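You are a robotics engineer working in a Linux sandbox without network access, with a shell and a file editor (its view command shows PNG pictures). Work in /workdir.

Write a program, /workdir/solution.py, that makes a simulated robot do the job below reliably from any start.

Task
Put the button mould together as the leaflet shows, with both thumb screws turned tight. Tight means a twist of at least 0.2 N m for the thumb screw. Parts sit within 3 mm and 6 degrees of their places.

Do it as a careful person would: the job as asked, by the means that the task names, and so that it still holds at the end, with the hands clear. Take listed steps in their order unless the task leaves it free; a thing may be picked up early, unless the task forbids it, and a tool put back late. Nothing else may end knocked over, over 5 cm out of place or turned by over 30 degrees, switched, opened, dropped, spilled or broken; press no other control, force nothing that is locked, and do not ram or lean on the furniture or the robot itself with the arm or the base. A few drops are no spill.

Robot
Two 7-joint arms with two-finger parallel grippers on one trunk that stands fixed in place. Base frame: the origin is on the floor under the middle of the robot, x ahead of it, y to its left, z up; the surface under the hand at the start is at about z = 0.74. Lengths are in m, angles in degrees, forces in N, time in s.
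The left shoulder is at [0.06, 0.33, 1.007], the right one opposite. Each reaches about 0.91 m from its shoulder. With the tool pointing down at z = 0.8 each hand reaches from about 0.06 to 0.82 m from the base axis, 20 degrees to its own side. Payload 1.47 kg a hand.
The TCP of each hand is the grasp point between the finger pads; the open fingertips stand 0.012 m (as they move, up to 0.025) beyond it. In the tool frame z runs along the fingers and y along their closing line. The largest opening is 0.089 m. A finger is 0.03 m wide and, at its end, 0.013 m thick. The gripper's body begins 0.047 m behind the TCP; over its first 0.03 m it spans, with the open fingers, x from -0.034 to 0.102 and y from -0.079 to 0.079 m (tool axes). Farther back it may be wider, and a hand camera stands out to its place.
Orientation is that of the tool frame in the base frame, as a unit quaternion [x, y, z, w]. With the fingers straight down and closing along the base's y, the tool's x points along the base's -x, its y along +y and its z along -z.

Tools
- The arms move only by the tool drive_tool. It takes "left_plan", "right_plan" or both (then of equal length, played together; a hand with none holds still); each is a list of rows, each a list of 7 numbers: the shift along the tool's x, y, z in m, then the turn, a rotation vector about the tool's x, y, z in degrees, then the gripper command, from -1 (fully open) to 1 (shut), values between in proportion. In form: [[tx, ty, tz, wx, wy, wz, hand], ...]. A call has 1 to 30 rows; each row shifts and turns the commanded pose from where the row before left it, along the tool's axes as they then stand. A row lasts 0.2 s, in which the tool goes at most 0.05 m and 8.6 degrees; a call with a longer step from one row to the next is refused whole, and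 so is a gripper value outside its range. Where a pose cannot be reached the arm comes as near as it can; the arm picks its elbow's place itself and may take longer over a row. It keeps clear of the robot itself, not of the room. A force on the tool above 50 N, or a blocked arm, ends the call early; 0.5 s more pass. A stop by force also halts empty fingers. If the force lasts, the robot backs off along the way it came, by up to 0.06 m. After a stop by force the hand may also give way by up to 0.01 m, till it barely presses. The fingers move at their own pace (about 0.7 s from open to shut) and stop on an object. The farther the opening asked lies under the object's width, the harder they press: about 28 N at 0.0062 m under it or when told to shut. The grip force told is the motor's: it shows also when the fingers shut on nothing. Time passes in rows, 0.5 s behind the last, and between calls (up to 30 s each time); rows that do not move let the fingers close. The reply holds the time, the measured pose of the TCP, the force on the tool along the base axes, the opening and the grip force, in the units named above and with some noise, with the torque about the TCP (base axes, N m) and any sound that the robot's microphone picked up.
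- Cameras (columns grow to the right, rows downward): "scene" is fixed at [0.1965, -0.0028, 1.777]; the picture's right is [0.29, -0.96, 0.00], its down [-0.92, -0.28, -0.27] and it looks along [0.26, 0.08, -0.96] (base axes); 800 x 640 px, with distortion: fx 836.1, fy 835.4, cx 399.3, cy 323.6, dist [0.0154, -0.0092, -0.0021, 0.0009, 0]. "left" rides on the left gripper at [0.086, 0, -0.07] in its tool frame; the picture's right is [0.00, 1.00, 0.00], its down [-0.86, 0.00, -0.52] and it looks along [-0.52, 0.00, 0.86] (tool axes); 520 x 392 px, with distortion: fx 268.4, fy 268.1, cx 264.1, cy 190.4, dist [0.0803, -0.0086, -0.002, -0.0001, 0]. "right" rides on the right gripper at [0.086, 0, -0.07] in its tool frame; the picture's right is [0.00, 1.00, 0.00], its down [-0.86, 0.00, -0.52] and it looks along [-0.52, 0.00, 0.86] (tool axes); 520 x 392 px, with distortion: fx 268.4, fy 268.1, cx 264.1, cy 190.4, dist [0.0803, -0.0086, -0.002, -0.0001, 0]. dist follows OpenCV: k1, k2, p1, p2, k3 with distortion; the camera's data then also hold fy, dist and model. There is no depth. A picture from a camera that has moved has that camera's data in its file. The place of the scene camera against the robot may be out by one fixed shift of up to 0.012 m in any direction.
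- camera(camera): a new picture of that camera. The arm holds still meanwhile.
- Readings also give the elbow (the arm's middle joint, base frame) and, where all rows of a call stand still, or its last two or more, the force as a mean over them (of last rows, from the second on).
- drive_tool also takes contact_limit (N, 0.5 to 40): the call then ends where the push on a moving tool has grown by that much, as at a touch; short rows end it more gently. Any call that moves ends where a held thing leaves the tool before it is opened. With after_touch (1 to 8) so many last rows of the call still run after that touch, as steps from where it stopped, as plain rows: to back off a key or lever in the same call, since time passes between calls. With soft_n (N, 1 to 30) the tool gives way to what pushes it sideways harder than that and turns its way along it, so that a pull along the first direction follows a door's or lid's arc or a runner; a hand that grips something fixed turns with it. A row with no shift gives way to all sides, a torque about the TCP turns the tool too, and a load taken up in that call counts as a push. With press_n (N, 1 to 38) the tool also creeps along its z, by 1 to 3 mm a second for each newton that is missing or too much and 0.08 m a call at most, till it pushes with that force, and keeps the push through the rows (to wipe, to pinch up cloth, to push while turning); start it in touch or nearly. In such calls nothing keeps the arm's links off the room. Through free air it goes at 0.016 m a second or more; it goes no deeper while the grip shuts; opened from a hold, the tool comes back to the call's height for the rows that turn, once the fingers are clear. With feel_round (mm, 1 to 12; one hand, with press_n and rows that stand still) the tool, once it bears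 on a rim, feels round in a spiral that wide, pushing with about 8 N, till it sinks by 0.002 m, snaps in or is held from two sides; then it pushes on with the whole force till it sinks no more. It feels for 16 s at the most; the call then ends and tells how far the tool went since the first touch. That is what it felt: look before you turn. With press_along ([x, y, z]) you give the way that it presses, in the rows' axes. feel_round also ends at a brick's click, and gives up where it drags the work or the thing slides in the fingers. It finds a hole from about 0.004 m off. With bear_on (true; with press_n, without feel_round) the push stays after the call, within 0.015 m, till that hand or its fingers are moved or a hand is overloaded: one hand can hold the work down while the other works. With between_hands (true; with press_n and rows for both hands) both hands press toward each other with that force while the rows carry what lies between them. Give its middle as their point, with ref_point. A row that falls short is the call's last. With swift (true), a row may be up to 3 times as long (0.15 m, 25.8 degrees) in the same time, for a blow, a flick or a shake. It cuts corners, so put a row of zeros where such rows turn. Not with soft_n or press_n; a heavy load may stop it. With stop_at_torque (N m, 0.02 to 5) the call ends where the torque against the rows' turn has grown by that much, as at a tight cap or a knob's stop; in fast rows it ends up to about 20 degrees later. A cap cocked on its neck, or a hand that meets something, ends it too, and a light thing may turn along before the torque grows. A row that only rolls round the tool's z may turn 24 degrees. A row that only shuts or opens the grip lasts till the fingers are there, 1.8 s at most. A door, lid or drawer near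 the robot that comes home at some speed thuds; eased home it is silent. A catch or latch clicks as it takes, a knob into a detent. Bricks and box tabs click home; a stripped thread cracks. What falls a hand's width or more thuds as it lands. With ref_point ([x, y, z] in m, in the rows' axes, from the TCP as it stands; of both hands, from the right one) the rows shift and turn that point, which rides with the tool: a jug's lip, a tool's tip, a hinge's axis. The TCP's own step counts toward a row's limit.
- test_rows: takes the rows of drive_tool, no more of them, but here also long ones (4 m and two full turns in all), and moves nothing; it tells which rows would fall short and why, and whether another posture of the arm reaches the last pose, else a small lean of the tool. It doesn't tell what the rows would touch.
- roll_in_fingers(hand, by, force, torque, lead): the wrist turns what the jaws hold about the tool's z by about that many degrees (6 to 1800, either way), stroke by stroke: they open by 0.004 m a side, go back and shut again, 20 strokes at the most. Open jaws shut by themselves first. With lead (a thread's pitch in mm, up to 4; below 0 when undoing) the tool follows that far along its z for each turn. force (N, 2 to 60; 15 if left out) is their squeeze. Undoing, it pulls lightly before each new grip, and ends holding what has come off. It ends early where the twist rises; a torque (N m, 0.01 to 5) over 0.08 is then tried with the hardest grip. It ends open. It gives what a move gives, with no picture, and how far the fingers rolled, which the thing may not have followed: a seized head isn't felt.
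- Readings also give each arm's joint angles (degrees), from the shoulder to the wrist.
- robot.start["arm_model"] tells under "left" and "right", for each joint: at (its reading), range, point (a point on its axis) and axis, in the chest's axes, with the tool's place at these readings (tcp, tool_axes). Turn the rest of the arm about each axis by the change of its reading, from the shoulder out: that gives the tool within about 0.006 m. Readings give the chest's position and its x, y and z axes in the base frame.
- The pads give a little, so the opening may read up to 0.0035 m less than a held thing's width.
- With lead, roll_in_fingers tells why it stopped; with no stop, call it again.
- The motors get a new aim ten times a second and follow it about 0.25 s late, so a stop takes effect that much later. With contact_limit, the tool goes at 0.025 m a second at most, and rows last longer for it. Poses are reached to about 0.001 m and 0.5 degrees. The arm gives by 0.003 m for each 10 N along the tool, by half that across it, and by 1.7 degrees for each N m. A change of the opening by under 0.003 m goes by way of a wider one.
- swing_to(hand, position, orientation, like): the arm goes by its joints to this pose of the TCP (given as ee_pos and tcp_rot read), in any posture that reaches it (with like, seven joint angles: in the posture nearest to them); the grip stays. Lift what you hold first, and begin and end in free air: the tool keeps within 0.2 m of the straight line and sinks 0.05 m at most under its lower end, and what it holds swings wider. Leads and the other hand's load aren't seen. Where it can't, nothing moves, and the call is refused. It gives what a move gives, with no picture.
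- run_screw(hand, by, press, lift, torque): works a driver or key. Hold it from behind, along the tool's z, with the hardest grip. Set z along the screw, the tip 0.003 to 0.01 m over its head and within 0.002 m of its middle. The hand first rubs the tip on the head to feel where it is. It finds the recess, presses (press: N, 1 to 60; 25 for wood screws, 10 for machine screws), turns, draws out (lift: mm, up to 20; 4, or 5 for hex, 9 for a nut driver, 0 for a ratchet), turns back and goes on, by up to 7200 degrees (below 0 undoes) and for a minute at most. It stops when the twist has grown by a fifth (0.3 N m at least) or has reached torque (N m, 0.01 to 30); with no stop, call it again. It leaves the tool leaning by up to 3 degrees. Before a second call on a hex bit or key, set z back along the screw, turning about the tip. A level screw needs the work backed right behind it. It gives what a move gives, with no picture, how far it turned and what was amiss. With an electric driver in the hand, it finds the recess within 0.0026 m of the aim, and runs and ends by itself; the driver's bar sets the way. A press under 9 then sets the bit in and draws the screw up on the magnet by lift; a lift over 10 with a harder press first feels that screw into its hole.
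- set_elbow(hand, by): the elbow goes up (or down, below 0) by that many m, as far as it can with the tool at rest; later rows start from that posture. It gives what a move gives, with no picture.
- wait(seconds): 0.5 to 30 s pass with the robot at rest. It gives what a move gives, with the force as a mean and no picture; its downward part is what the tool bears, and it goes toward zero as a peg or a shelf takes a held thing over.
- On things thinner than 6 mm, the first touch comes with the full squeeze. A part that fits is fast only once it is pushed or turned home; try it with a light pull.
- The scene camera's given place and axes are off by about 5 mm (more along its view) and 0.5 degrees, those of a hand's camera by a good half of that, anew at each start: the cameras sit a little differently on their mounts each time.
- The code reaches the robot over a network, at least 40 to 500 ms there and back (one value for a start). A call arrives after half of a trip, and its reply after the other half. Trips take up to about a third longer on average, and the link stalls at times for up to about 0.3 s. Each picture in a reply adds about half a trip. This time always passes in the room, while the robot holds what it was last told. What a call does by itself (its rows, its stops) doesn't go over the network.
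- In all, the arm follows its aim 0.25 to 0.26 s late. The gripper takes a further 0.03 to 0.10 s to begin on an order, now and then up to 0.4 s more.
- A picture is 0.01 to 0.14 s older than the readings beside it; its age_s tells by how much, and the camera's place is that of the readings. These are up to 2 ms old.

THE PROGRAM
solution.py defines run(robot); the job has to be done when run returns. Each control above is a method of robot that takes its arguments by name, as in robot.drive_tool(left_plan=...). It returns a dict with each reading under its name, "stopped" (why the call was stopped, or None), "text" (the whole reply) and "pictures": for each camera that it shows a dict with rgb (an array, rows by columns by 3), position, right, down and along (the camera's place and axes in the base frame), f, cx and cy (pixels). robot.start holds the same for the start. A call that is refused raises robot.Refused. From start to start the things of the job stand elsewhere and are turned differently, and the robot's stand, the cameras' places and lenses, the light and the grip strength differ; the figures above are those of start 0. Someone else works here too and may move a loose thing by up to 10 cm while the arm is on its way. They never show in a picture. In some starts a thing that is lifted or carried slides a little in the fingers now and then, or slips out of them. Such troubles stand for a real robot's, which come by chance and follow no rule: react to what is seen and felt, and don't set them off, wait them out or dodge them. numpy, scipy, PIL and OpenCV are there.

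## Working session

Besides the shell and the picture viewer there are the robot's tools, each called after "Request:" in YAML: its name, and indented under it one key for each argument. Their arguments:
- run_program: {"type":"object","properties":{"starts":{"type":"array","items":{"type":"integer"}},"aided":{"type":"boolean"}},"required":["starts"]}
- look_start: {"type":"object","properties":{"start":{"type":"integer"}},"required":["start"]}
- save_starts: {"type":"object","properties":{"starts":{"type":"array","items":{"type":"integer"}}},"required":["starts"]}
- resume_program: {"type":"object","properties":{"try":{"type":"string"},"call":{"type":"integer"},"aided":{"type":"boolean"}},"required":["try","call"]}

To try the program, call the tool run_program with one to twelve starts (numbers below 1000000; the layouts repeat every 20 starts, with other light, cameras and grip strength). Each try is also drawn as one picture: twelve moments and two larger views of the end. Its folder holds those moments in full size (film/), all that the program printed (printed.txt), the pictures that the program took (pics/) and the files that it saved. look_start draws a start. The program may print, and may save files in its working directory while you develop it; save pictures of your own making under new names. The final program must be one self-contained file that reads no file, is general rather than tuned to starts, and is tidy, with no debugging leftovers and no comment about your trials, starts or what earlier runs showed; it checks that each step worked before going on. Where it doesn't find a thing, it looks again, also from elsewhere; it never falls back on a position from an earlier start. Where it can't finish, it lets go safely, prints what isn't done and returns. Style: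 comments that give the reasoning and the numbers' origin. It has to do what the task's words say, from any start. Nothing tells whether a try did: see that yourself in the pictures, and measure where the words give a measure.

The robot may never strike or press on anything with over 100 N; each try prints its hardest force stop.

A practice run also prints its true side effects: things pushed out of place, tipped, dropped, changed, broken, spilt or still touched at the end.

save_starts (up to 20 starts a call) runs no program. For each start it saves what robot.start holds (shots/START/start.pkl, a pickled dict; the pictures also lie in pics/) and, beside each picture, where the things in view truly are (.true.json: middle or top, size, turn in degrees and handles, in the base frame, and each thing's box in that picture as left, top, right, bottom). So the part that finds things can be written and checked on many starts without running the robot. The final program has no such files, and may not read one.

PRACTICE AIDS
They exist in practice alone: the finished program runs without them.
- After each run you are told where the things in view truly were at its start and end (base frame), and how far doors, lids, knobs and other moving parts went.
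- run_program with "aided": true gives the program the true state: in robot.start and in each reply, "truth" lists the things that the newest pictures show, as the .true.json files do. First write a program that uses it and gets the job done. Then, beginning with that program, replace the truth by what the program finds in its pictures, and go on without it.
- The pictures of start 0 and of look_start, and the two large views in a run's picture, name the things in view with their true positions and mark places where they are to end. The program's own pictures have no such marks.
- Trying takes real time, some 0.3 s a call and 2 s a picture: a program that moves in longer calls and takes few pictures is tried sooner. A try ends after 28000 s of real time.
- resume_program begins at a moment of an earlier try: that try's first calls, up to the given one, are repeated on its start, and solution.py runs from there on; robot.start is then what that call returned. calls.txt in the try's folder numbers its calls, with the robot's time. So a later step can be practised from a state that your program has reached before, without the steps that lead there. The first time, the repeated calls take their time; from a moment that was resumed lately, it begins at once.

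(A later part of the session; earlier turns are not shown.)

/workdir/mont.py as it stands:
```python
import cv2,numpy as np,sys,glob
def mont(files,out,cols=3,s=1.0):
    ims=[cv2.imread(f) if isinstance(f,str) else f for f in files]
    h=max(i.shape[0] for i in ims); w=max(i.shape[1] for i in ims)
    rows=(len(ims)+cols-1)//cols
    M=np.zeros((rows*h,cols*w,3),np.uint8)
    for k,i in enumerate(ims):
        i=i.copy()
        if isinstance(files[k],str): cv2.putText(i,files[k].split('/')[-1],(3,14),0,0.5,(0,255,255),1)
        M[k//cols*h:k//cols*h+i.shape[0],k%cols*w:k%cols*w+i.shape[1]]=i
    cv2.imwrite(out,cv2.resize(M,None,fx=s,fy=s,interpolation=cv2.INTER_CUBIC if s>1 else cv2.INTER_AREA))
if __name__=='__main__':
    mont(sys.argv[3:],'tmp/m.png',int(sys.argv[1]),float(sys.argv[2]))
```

Request:
run_program:
  starts: [0]

```text
start 0: the program ran to its end; ended at 112 s after 86 calls; force stops 0; side effects: none; picture: runs/005_start0/film.png
truly, at the start (base frame, m): guide pillar middle [0.437, 0.333, 0.778], turned 88.0 degrees; copper core middle [0.345, 0.411, 0.773], turned 32.0 degrees; die spring middle [0.567, 0.367, 0.751], turned -17.0 degrees; guide pillar middle [0.436, 0.286, 0.778], turned 88.0 degrees; copper core middle [0.476, 0.418, 0.773], turned 136.0 degrees; die spring middle [0.341, 0.059, 0.751], turned -76.0 degrees; guide pillar middle [0.434, 0.239, 0.778], turned 88.0 degrees; copper core middle [0.565, 0.304, 0.773], turned 81.0 degrees; die spring middle [0.573, 0.195, 0.751], turned -153.0 degrees; guide pillar middle [0.433, 0.192, 0.778], turned 88.0 degrees; copper core middle [0.54, 0.133, 0.773], turned 44.0 degrees; die spring middle [0.328, 0.281, 0.751], turned 146.0 degrees; brass locating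 pin middle [0.569, 0.005, 0.771], turned 85.0 degrees; stripper plate middle [0.432, -0.311, 0.777], turned -118.0 degrees; thumb screw middle [0.353, 0.189, 0.75], turned -53.0 degrees; thumb screw middle [0.605, -0.181, 0.75], turned 10.0 degrees
truly, at the end (base frame, m): guide pillar middle [0.437, 0.333, 0.778], turned 88.0 degrees; copper core middle [0.345, 0.411, 0.773], turned 32.0 degrees; die spring middle [0.567, 0.367, 0.751], turned -17.0 degrees; guide pillar middle [0.436, 0.286, 0.778], turned 88.0 degrees; copper core middle [0.476, 0.418, 0.773], turned 136.0 degrees; die spring middle [0.341, 0.059, 0.751], turned -76.0 degrees; guide pillar middle [0.434, 0.239, 0.778], turned 88.0 degrees; copper core middle [0.568, 0.306, 0.773], turned 81.0 degrees; die spring middle [0.575, 0.196, 0.751], turned -151.0 degrees; guide pillar middle [0.433, 0.151, 0.758], turned -64.0 degrees; copper core middle [0.54, 0.133, 0.773], turned 44.0 degrees; die spring middle [0.328, 0.281, 0.751], turned 146.0 degrees; brass locating pin middle [0.569, 0.005, 0.771], turned 85.0 degrees; stripper plate middle [0.432, -0.311, 0.777], turned -118.0 degrees; thumb screw middle [0.352, 0.191, 0.75], turned -53.0 degrees; thumb screw middle [0.605, -0.181, 0.75], turned 10.0 degrees
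0.46 -0.46 -0.57] [0.7, -0.2, 0.1] 0.04 0.1 
   servo t 86.2 aim [573. 195. 812.] err [ 0.6 -0.1 -1.6] vs cmd [ 2.  -5.   0.6] [ 0.46 -0.34 -0.57] [-0.1, 0.0, -0.1] 0.04 0.0 
   servo t 87.1 aim [573. 195. 812.] err [-0.5  0.6  0. ] vs cmd [ 1.5 -4.4  0.6] [ 0.46 -0.46 -0.57] [0.5, -0.3, 0.4] 0.04 0.1 
go t 90.0 aim [573. 195. 772.] err [-0.6  0.4  0.9] vs cmd [ 1.4 -4.6  1.5] [ 0.46 -0.46 -0.57] [0.0, -0.5, 0.2] 0.04 0.0 
   servo t 90.9 aim [573. 195. 772.] err [-0.4  0.3 -1. ] vs cmd [ 1.  -4.3  0.5] [ 0.46 -0.46 -0.57] [0.6, 0.7, -0.4] 0.04 0.0 
   servo t 91.8 aim [573. 195. 772.] err [-0.1 -0.9  1.1] vs cmd [ 0.9 -5.2  1.6] [ 0.46 -0.46 -0.57] [-0.3, 0.0, -0.1] 0.04 0.1 
   servo t 92.7 aim [573. 195. 772.] err [ 0.8  0.9 -0.1] vs cmd [ 1.7 -4.3  1.5] [ 0.46 -0.46 -0.57] [0.4, -0.2, 0.1] 0.04 0.0 
   servo t 93.7 aim [573. 195. 772.] err [-0.6  0.4 -0.2] vs cmd [ 1.1 -3.9  1.3] [ 0.46 -0.46 -0.57] [-0.2, 0.2, -0.1] 0.04 0.1 
grip t 94.8 aim [571.3 199.3 770.5] err [ 1.  -3.9  1.2] vs cmd [ 1.  -3.9  1.2] [ 0.46 -0.46 -0.57] [-0.3, 0.2, -0.7] 0.0211 27.9 
go t 97.4 aim [573. 195. 910.] err [-0.7 -6.6  0.3] vs cmd [-0.7 -6.6  0.3] [ 0.46 -0.46 -0.57] [-0.2, -0.1, 0.0] 0.0211 28.1 
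go t 99.3 aim [555.  80. 960.] err [-1.  -7.7  0.5] vs cmd [-1.  -7.7  0.5] [ 0.73 -0.52 -0.45] [0.1, -0.3, -0.1] 0.0211 28.6 
go t 101.6 aim [573. 195. 910.] err [ 2.2 -7.4  1.5] vs cmd [ 2.2 -7.4  1.5] [ 0.46 -0.46 -0.34] [-0.4, -0.3, -1.3] 0.0211 28.0 
go t 103.6 aim [573. 195. 792.] err [ 1.4 -6.9  1.8] vs cmd [ 1.4 -6.9  1.8] [ 0.46 -0.57 -0.34] [-0.1, -0.8, 0.5] 0.0211 27.8 
   servo t 104.5 aim [573. 195. 792.] err [ 0.7  0.6 -0.5] vs cmd [ 2.1 -6.3  1.3] [ 0.46 -0.57 -0.23] [0.1, 0.7, -1.2] 0.0211 28.5 
   servo t 105.4 aim [573. 195. 792.] err [0.  0.9 0. ] vs cmd [ 2.1 -5.4  1.3] [ 0.46 -0.57 -0.23] [-0.2, -0.6, 0.4] 0.0211 27.2 
   servo t 106.3 aim [573. 195. 792.] err [-0.8 -0.6 -0.6] vs cmd [ 1.3 -6.   0.7] [ 0.46 -0.57 -0.34] [0.8, 0.5, -0.3] 0.0211 28.0 
   servo t 107.2 aim [573. 195. 792.] err [0.  0.9 0.9] vs cmd [ 1.3 -5.1  1.6] [ 0.46 -0.57 -0.23] [0.0, 0.0, -0.3] 0.0211 28.3 
go t 109.0 aim [573. 195. 772.] err [1.1 1.1 0.3] vs cmd [ 2.4 -4.9  1. ] [ 0.46 -0.57 -0.34] [1.0, -0.5, -0.9] 0.0211 27.7 
grip t 110.1 aim [571.7 201.  772.3] err [ 2.3 -4.8  0. ] vs cmd [ 2.3 -4.8  0. ] [ 0.46 -0.57 -0.34] [-0.2, -1.2, -0.7] 0.0404 0.0 
go t 111.6 aim [573. 195. 910.] err [-0.7 -5.1 -1.3] vs cmd [-0.7 -5.1 -1.3] [ 0.46 -0.57 -0.23] [-0.3, -0.3, 0.0] 0.0404 0.1
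```

```bash
cd /workdir; D=$(ls -d runs/* | tail -1); cat $D/printed.txt; python3 mont.py 4 1 $(ls $D/pics/*.png | grep -v /000_)
```

```text
go t 1.8 aim [500.  30. 930.] err [-2.  -1.2 -0.6] vs cmd [-2.  -1.2 -0.6] [-0.01 -0.11  0.13] [0.2, 0.5, 0.2] 0.0887 0.0 
go t 3.5 aim [500.   0. 950.] err [-0.1 -0.5  0.7] vs cmd [-0.1 -0.5  0.7] [-0.06  0.22  0.02] [0.2, 0.0, 0.4] 0.0887 0.1 
go t 5.0 aim [475.  20. 965.] err [-1.  -0.4  0. ] vs cmd [-1.  -0.4  0. ] [ 0.03 -0.11 -0.01] [-0.7, -0.1, -0.5] 0.0887 0.0 
go t 8.1 aim [450. 300. 950.] err [0.1 0.6 1.9] vs cmd [0.1 0.6 1.9] [ 0.32  0.   -0.  ] [-0.2, -0.7, -0.2] 0.0889 0.0 
go t 11.3 aim [565. 304. 880.] err [ 1.7 -1.9  2.8] vs cmd [ 1.7 -1.9  2.8] [-0.    0.23 -0.  ] [0.6, 0.5, 0.3] 0.0445 0.0 
go t 12.2 aim [565. 304. 910.] err [ 1.3 -2.4  2.5] vs cmd [ 1.3 -2.4  2.5] [-0.    0.11  0.23] [-1.1, 0.7, -0.7] 0.0445 0.0 
go t 13.7 aim [565. 304. 843.] err [ 0.4 -0.6  1.1] vs cmd [ 0.4 -0.6  1.1] [-0.    0.23  0.11] [0.3, 0.8, 0.4] 0.0445 0.1 
   servo t 14.7 aim [565. 304. 843.] err [-0.1 -0.4 -1.4] vs cmd [ 0.3 -1.  -0.3] [-0.    0.23  0.11] [-0.4, 0.2, 0.4] 0.0445 0.1 
   servo t 15.6 aim [565. 304. 843.] err [-0.6  0.9  0.3] vs cmd [-0.3 -0.1 -0. ] [-0.    0.23  0.11] [0.0, -0.1, 0.0] 0.0445 0.1 
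   servo t 16.5 aim [565. 304. 843.] err [-0.2  0.   0.4] vs cmd [-0.5 -0.1  0.4] [-0.    0.23  0.11] [-0.1, 0.0, -0.1] 0.0445 0.0 
   servo t 17.4 aim [565. 304. 843.] err [-0.3  0.   0.4] vs cmd [-0.8 -0.1  0.8] [-0.    0.23  0.11] [-0.6, 0.0, -0.2] 0.0445 0.0 
go t 20.9 aim [565. 304. 803.] err [ 2.8 -4.7 15.2] vs cmd [ 2.3 -4.8 15.6] [ 0.46 -0.46 -0.46] [1.2, 1.1, -0.6] 0.0445 0.0 stopped in row 9 (left hand): the arm was blocked (forearm on something outside); the commanded pose is now the measured one
   servo t 21.8 aim [565. 304. 803.] err [1.3 0.8 1.2] vs cmd [ 3.6 -4.  16.8] [ 0.46 -0.57 -0.57] [-0.9, 0.1, -0.4] 0.0448 0.0 
   servo t 22.8 aim [565. 304. 803.] err [-0.5 -0.7  0.2] vs cmd [ 3.1 -4.7 17. ] [ 0.46 -0.57 -0.57] [-0.4, -0.4, 0.2] 0.0444 0.1 
   servo t 23.7 aim [565. 304. 803.] err [ 0.3  0.8 -0.7] vs cmd [ 3.4 -3.9 16.3] [ 0.46 -0.57 -0.57] [1.2, -0.4, 1.3] 0.0444 0.0 
   servo t 24.6 aim [565. 304. 803.] err [-1.2 -0.9  0.3] vs cmd [ 2.2 -4.8 16.6] [ 0.46 -0.57 -0.57] [-0.3, -0.6, -0.5] 0.0444 0.0 
grip t 26.2 aim [561.6 307.9 786.7] err [ 2.2 -4.3 16.7] vs cmd [ 2.2 -4.3 16.7] [ 0.57 -0.57 -0.46] [-0.7, 1.3, 1.5] 0.0268 27.5 
go t 28.6 aim [565. 304. 910.] err [ 0.7 -7.2 13.5] vs cmd [ 0.7 -7.2 13.5] [ 0.34 -0.46 -0.57] [-0.6, -0.2, -2.3] 0.0268 27.9 
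go t 30.9 aim [555.  80. 975.] err [-4.5 -6.  14.7] vs cmd [-4.5 -6.  14.7] [ 0.48 -0.46 -0.57] [-0.3, 0.4, -2.3] 0.0268 27.5 
go t 33.5 aim [565. 304. 910.] err [ 0.6 -8.8 17.7] vs cmd [ 0.6 -8.8 17.7] [ 0.34 -0.57 -0.46] [0.2, -1.5, -2.3] 0.0268 28.2 
go t 35.2 aim [565. 304. 823.] err [ 1.6 -6.2 15.9] vs cmd [ 1.6 -6.2 15.9] [ 0.34 -0.57 -0.34] [0.5, -0.9, -2.0] 0.0268 28.2 
   servo t 36.1 aim [565. 304. 823.] err [-0.4 -1.3  0.7] vs cmd [ 1.2 -7.5 16.6] [ 0.34 -0.57 -0.34] [0.0, 0.6, -2.3] 0.0268 27.5 
   servo t 37.1 aim [565. 304. 823.] err [-0.6  0.2  0.5] vs cmd [ 0.6 -7.3 17.1] [ 0.34 -0.46 -0.34] [0.0, 0.0, -1.6] 0.0268 27.9 
   servo t 38.0 aim [565. 304. 823.] err [ 0.7  0.8 -0.8] vs cmd [ 1.3 -6.5 16.3] [ 0.34 -0.46 -0.34] [-0.4, 0.7, -3.7] 0.0268 27.8 
   servo t 38.9 aim [565. 304. 823.] err [0.4 0.5 0.3] vs cmd [ 1.7 -6.  16.6] [ 0.34 -0.46 -0.34] [0.7, -0.6, -3.0] 0.0268 28.4 
go t 40.6 aim [565. 304. 803.] err [1.8 1.6 0.1] vs cmd [ 3.1 -4.9 16.4] [ 0.34 -0.46 -0.34] [-1.0, 0.0, -0.9] 0.0268 27.6 
grip t 41.7 aim [563.7 310.5 803.1] err [ 3.1 -5.  -0.7] vs cmd [ 3.1 -5.  -0.7] [ 0.34 -0.57 -0.34] [0.6, 0.3, -0.3] 0.0441 0.1 
go t 43.2 aim [565. 304. 910.] err [ 0.4 -5.9 -0.8] vs cmd [ 0.4 -5.9 -0.8] [ 0.34 -0.57 -0.34] [-0.2, -0.5, 0.0] 0.0441 0.0 
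go t 46.3 aim [433. 192. 910.] err [ 1.2 -5.9 -1.8] vs cmd [ 1.2 -5.9 -1.8] [ 0.41 -0.57 -0.49] [-0.2, -0.3, 0.3] 0.0315 0.0 
go t 47.6 aim [433. 192. 858.] err [ 1.7 -2.6 -3.6] vs cmd [ 1.7 -2.6 -3.6] [ 0.41 -0.41 -0.32] [0.2, 1.3, -0.4] 0.0315 0.0 
   servo t 48.7 aim [433. 192. 858.] err [-0.4 -0.6  0.7] vs cmd [ 1.3 -3.2 -2.9] [ 0.41 -0.57 -0.49] [-0.7, 0.2, -0.2] 0.0315 0.0 
   servo t 49.6 aim [433. 192. 858.] err [-0.1 -0.8 -0.2] vs cmd [ 1.2 -4.  -3.1] [ 0.41 -0.57 -0.32] [0.2, 0.8, -0.3] 0.0315 0.1 
   servo t 50.5 aim [433. 192. 858.] err [ 0.  -0.8 -0.1] vs cmd [ 1.2 -4.8 -3.2] [ 0.41 -0.57 -0.32] [0.3, 0.7, -0.4] 0.0315 0.0 
   servo t 51.4 aim [433. 192. 858.] err [-0.8  0.5 -0.2] vs cmd [ 0.4 -4.3 -3.4] [ 0.41 -0.57 -0.32] [-0.5, 0.7, 0.5] 0.0315 0.0 
go t 54.2 aim [433. 192. 818.] err [-0.9  1.1  1.9] vs cmd [ 0.3 -3.7 -1.3] [ 0.41 -0.57 -0.32] [-0.4, -0.7, -0.1] 0.0315 0.1 
   servo t 55.1 aim [433. 192. 818.] err [ 0.7 -0.3 -0.3] vs cmd [ 1.  -4.  -1.6] [ 0.41 -0.57 -0.32] [0.3, -0.4, -0.1] 0.0315 0.1 
   servo t 56.1 aim [433. 192. 818.] err [ 0.7 -0.2 -0.1] vs cmd [ 1.7 -4.2 -1.7] [ 0.41 -0.57 -0.32] [0.4, 0.0, -0.7] 0.0315 0.1 
   servo t 57.0 aim [433. 192. 818.] err [-1.   0.6 -0.1] vs cmd [ 0.7 -3.6 -1.8] [ 0.41 -0.57 -0.32] [-0.2, -0.5, 0.2] 0.0315 0.0 
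   servo t 57.9 aim [433. 192. 818.] err [ 0.3 -1.1 -0.1] vs cmd [ 1.  -4.7 -1.9] [ 0.41 -0.57 -0.32] [-0.9, 0.0, 0.8] 0.0315 0.0 
grip t 59.2 aim [432.3 195.6 819.8] err [ 0.7 -4.7 -2. ] vs cmd [ 0.7 -4.7 -2. ] [ 0.41 -0.57 -0.32] [0.4, -0.6, 0.0] 0.012 27.7 
go t 61.2 aim [433. 192. 910.] err [-1.2 -6.  -2. ] vs cmd [-1.2 -6.  -2. ] [ 0.41 -0.57 -0.32] [-0.2, 0.8, -0.4] 0.012 27.9 
go t 65.4 aim [555.  80. 975.] err [-2.4 -7.3 -3.6] vs cmd [-2.4 -7.3 -3.6] [ 0.59 -0.43 -0.45] [-0.5, -0.8, -1.0] 0.012 27.7 
go t 69.9 aim [433. 192. 910.] err [-0.2 -5.8 -0.2] vs cmd [-0.2 -5.8 -0.2] [ 0.73 -0.57 -0.32] [0.6, -0.1, -0.4] 0.012 28.6 
go t 71.4 aim [433. 192. 838.] err [ 2.5 -6.  -2.3] vs cmd [ 2.5 -6.  -2.3] [ 0.65 -0.49 -0.32] [-0.4, 0.9, 3.4] 0.012 28.0 
   servo t 72.3 aim [433. 192. 838.] err [-0.8  0.3 -1.8] vs cmd [ 1.7 -5.7 -4.1] [ 0.57 -0.57 -0.32] [0.3, -0.1, -0.2] 0.012 27.9 
   servo t 73.2 aim [433. 192. 838.] err [-0.4  0.   0.5] vs cmd [ 1.3 -5.7 -3.6] [ 0.57 -0.57 -0.32] [0.4, -0.2, -0.8] 0.012 28.3 
   servo t 74.2 aim [433. 192. 838.] err [-0.3  0.1  1.3] vs cmd [ 1.  -5.6 -2.3] [ 0.57 -0.57 -0.32] [0.0, -0.2, -0.3] 0.012 28.3 
   servo t 75.1 aim [433. 192. 838.] err [ 0.6  0.5 -0.1] vs cmd [ 1.6 -5.1 -2.4] [ 0.57 -0.57 -0.32] [-0.3, -0.4, -1.0] 0.012 28.0 
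go t 76.3 aim [433. 192. 818.] err [ 0.7  1.2 17.5] vs cmd [ 1.7 -4.4 15.2] [ 0.57 -0.57 -0.32] [0.3, 0.0, 0.8] 0.012 27.7 stopped in row 3 (left hand): the force on the tool changed by as much as was asked; the commanded pose now lies on the row's line, as far along as the tool got
grip t 77.5 aim [432.  197.6 835.5] err [ 1.5 -3.2  0.2] vs cmd [ 1.5 -3.2  0.2] [ 0.57 -0.57 -0.32] [0.0, 0.3, 0.9] 0.0307 0.0 
go t 78.6 aim [433. 192. 910.] err [-0.1 -4.1 -1.1] vs cmd [-0.1 -4.1 -1.1] [ 0.57 -0.73 -0.32] [0.6, -0.1, -1.1] 0.0307 0.0 
go t 81.7 aim [573. 195. 910.] err [-0.6 -6.8  1.5] vs cmd [-0.6 -6.8  1.5] [ 0.46 -0.23 -0.46] [0.4, -0.4, -0.1] 0.04 0.0 
go t 83.4 aim [573. 195. 812.] err [ 1.9 -3.5  1.3] vs cmd [ 1.9 -3.5  1.3] [ 0.46 -0.34 -0.57] [0.2, -0.7, 0.2] 0.04 0.0 
   servo t 84.4 aim [573. 195. 812.] err [-0.1 -0.9 -0.2] vs cmd [ 1.8 -4.4  1.1] [ 0.46 -0.46 -0.57] [0.4, -0.6, -0.5] 0.04 0.0 
   servo t 85.3 aim [573. 195. 812.] err [-0.4 -0.5  1.1] vs cmd [ 1.4 -4.9  2.2] [ 0.46 -0.46 -0.57] [0.7, -0.2, 0.1] 0.04 0.1 
   servo t 86.2 aim [573. 195. 812.] err [ 0.6 -0.1 -1.6] vs cmd [ 2.  -5.   0.6] [ 0.46 -0.34 -0.57] [-0.1, 0.0, -0.1] 0.04 0.0 
   servo t 87.1 aim [573. 195. 812.] err [-0.5  0.6  0. ] vs cmd [ 1.5 -4.4  0.6] [ 0.46 -0.46 -0.57] [0.5, -0.3, 0.4] 0.04 0.1 
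go t 90.0 aim [573. 195. 772.] err [-0.6  0.4  0.9] vs cmd [ 1.4 -4.6  1.5] [ 0.46 -0.46 -0.57] [0.0, -0.5, 0.2] 0.04 0.0 
   servo t 90.9 aim [573. 195. 772.] err [-0.4  0.3 -1. ] vs cmd [ 1.  -4.3  0.5] [ 0.46 -0.46 -0.57] [0.6, 0.7, -0.4] 0.04 0.0 
   servo t 91.8 aim [573. 195. 772.] err [-0.1 -0.9  1.1] vs cmd [ 0.9 -5.2  1.6] [ 0.46 -0.46 -0.57] [-0.3, 0.0, -0.1] 0.04 0.1 
   servo t 92.7 aim [573. 195. 772.] err [ 0.8  0.9 -0.1] vs cmd [ 1.7 -4.3  1.5] [ 0.46 -0.46 -0.57] [0.4, -0.2, 0.1] 0.04 0.0 
   servo t 93.7 aim [573. 195. 772.] err [-0.6  0.4 -0.2] vs cmd [ 1.1 -3.9  1.3] [ 0.46 -0.46 -0.57] [-0.2, 0.2, -0.1] 0.04 0.1 
grip t 94.8 aim [571.3 199.3 770.5] err [ 1.  -3.9  1.2] vs cmd [ 1.  -3.9  1.2] [ 0.46 -0.46 -0.57] [-0.3, 0.2, -0.7] 0.0211 27.9 
go t 97.4 aim [573. 195. 910.] err [-0.7 -6.6  0.3] vs cmd [-0.7 -6.6  0.3] [ 0.46 -0.46 -0.57] [-0.2, -0.1, 0.0] 0.0211 28.1 
go t 99.3 aim [555.  80. 960.] err [-1.  -7.7  0.5] vs cmd [-1.  -7.7  0.5] [ 0.73 -0.52 -0.45] [0.1, -0.3, -0.1] 0.0211 28.6 
go t 101.6 aim [573. 195. 910.] err [ 2.2 -7.4  1.5] vs cmd [ 2.2 -7.4  1.5] [ 0.46 -0.46 -0.34] [-0.4, -0.3, -1.3] 0.0211 28.0 
go t 103.6 aim [573. 195. 792.] err [ 1.4 -6.9  1.8] vs cmd [ 1.4 -6.9  1.8] [ 0.46 -0.57 -0.34] [-0.1, -0.8, 0.5] 0.0211 27.8 
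   servo t 104.5 aim [573. 195. 792.] err [ 0.7  0.6 -0.5] vs cmd [ 2.1 -6.3  1.3] [ 0.46 -0.57 -0.23] [0.1, 0.7, -1.2] 0.0211 28.5 
   servo t 105.4 aim [573. 195. 792.] err [0.  0.9 0. ] vs cmd [ 2.1 -5.4  1.3] [ 0.46 -0.57 -0.23] [-0.2, -0.6, 0.4] 0.0211 27.2 
   servo t 106.3 aim [573. 195. 792.] err [-0.8 -0.6 -0.6] vs cmd [ 1.3 -6.   0.7] [ 0.46 -0.57 -0.34] [0.8, 0.5, -0.3] 0.0211 28.0 
   servo t 107.2 aim [573. 195. 792.] err [0.  0.9 0.9] vs cmd [ 1.3 -5.1  1.6] [ 0.46 -0.57 -0.23] [0.0, 0.0, -0.3] 0.0211 28.3 
go t 109.0 aim [573. 195. 772.] err [1.1 1.1 0.3] vs cmd [ 2.4 -4.9  1. ] [ 0.46 -0.57 -0.34] [1.0, -0.5, -0.9] 0.0211 27.7 
grip t 110.1 aim [571.7 201.  772.3] err [ 2.3 -4.8  0. ] vs cmd [ 2.3 -4.8  0. ] [ 0.46 -0.57 -0.34] [-0.2, -1.2, -0.7] 0.0404 0.0 
go t 111.6 aim [573. 195. 910.] err [-0.7 -5.1 -1.3] vs cmd [-0.7 -5.1 -1.3] [ 0.46 -0.57 -0.23] [-0.3, -0.3, 0.0] 0.0404 0.1 
```

View /workdir/tmp/m.png

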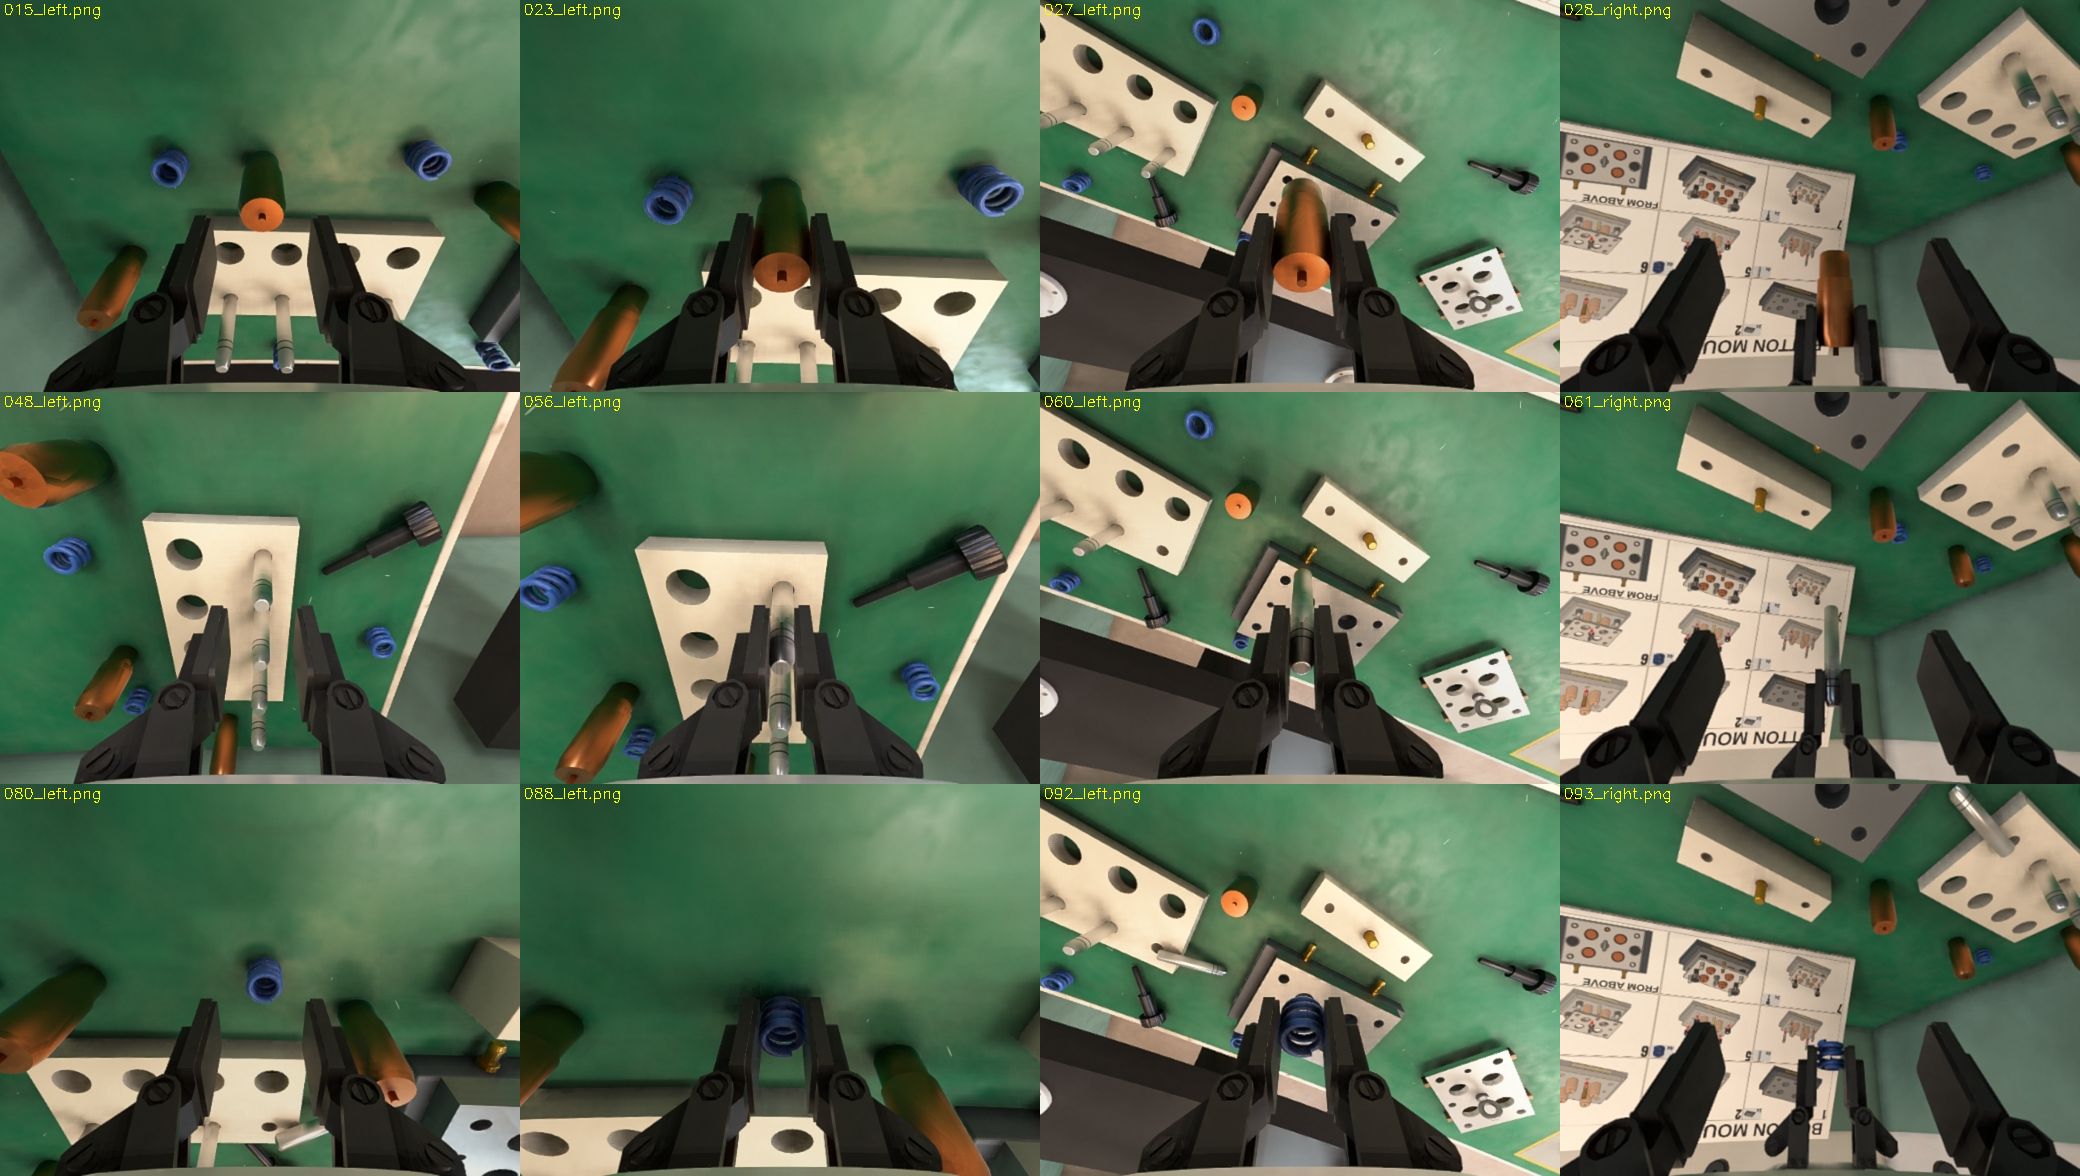

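```bash
cd /workdir; python3 - <<'E'
import pickle,numpy as np,cv2
from mont import mont
L=pickle.load(open('runs/005_start0/log.pkl','rb'))
for r in L[3:16]:
    if 'time' in r: print(r['time'],r['left_joint angles'],r['left_elbow'],r['left_ee_pos'])
D='runs/005_start0/pics/'
ims=[cv2.resize(cv2.imread(D+f)[200:370,220:330],None,fx=5,fy=5,interpolation=cv2.INTER_CUBIC) for f in ['028_right.png','061_right.png','093_right.png']]
mont(ims,'tmp/m.png',3)
E
cat runs/005_start0/calls.txt | head -16; ls runs/005_start0/film
```

```text
8.1 [-32.2, -17.1, 34.2, 134.0, 10.6, 60.7, 85.6] [0.0386, 0.2808, 1.2992] [0.4501, 0.3006, 0.9519]
11.3 [-31.4, 15.7, 36.7, 115.4, -11.7, 52.8, 11.5] [0.1801, 0.3661, 1.2756] [0.5667, 0.3021, 0.8828]
12.2 [-31.8, 12.8, 37.3, 113.4, -9.2, 56.9, 10.1] [0.1644, 0.3583, 1.2845] [0.5663, 0.3016, 0.9125]
13.7 [-29.4, 19.2, 34.2, 117.8, -14.6, 47.2, 13.5] [0.1882, 0.3731, 1.2703] [0.5654, 0.3034, 0.8441]
14.7 [-29.4, 19.3, 34.1, 118.1, -14.7, 46.9, 13.6] [0.1937, 0.3707, 1.2685] [0.5649, 0.3036, 0.8416]
15.6 [-29.6, 19.0, 34.2, 118.1, -14.5, 47.0, 13.3] [0.1948, 0.3742, 1.2689] [0.5644, 0.3049, 0.8433]
16.5 [-29.4, 19.1, 34.2, 118.0, -14.6, 47.1, 13.4] [0.1919, 0.3705, 1.2723] [0.5648, 0.304, 0.8434]
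17.4 [-29.5, 19.1, 34.2, 118.1, -14.6, 47.1, 13.4] [0.1919, 0.3705, 1.2723] [0.5647, 0.304, 0.8434]
20.9 [-21.6, 20.9, 26.3, 119.0, -14.3, 42.5, 13.2] [0.2077, 0.3644, 1.2654] [0.5678, 0.2993, 0.8182]
21.8 [-21.6, 22.2, 25.5, 119.8, -15.3, 40.5, 13.2] [0.2135, 0.3655, 1.2609] [0.5663, 0.3048, 0.8042]
22.8 [-21.5, 22.1, 25.5, 120.2, -15.3, 40.1, 13.5] [0.2141, 0.3653, 1.2621] [0.5645, 0.3033, 0.8032]
23.7 [-21.6, 22.3, 25.3, 120.1, -15.4, 40.1, 13.4] [0.2127, 0.3652, 1.2586] [0.5653, 0.3048, 0.8023]
1 1.8 s drive_tool
2 3.5 s drive_tool
3 5.0 s drive_tool
4 8.1 s drive_tool
5 11.3 s drive_tool
6 12.2 s drive_tool
7 13.7 s drive_tool
8 14.7 s drive_tool
9 15.6 s drive_tool
10 16.5 s drive_tool
11 17.4 s drive_tool
12 17.6 s camera
13 20.9 s drive_tool
14 21.8 s drive_tool
15 22.8 s drive_tool
16 23.7 s drive_tool
00_0s.png
01_11s.png
02_17s.png
03_29s.png
04_41s.png
05_52s.png
06_57s.png
07_72s.png
08_84s.png
09_97s.png
10_104s.png
11_112s.png
```

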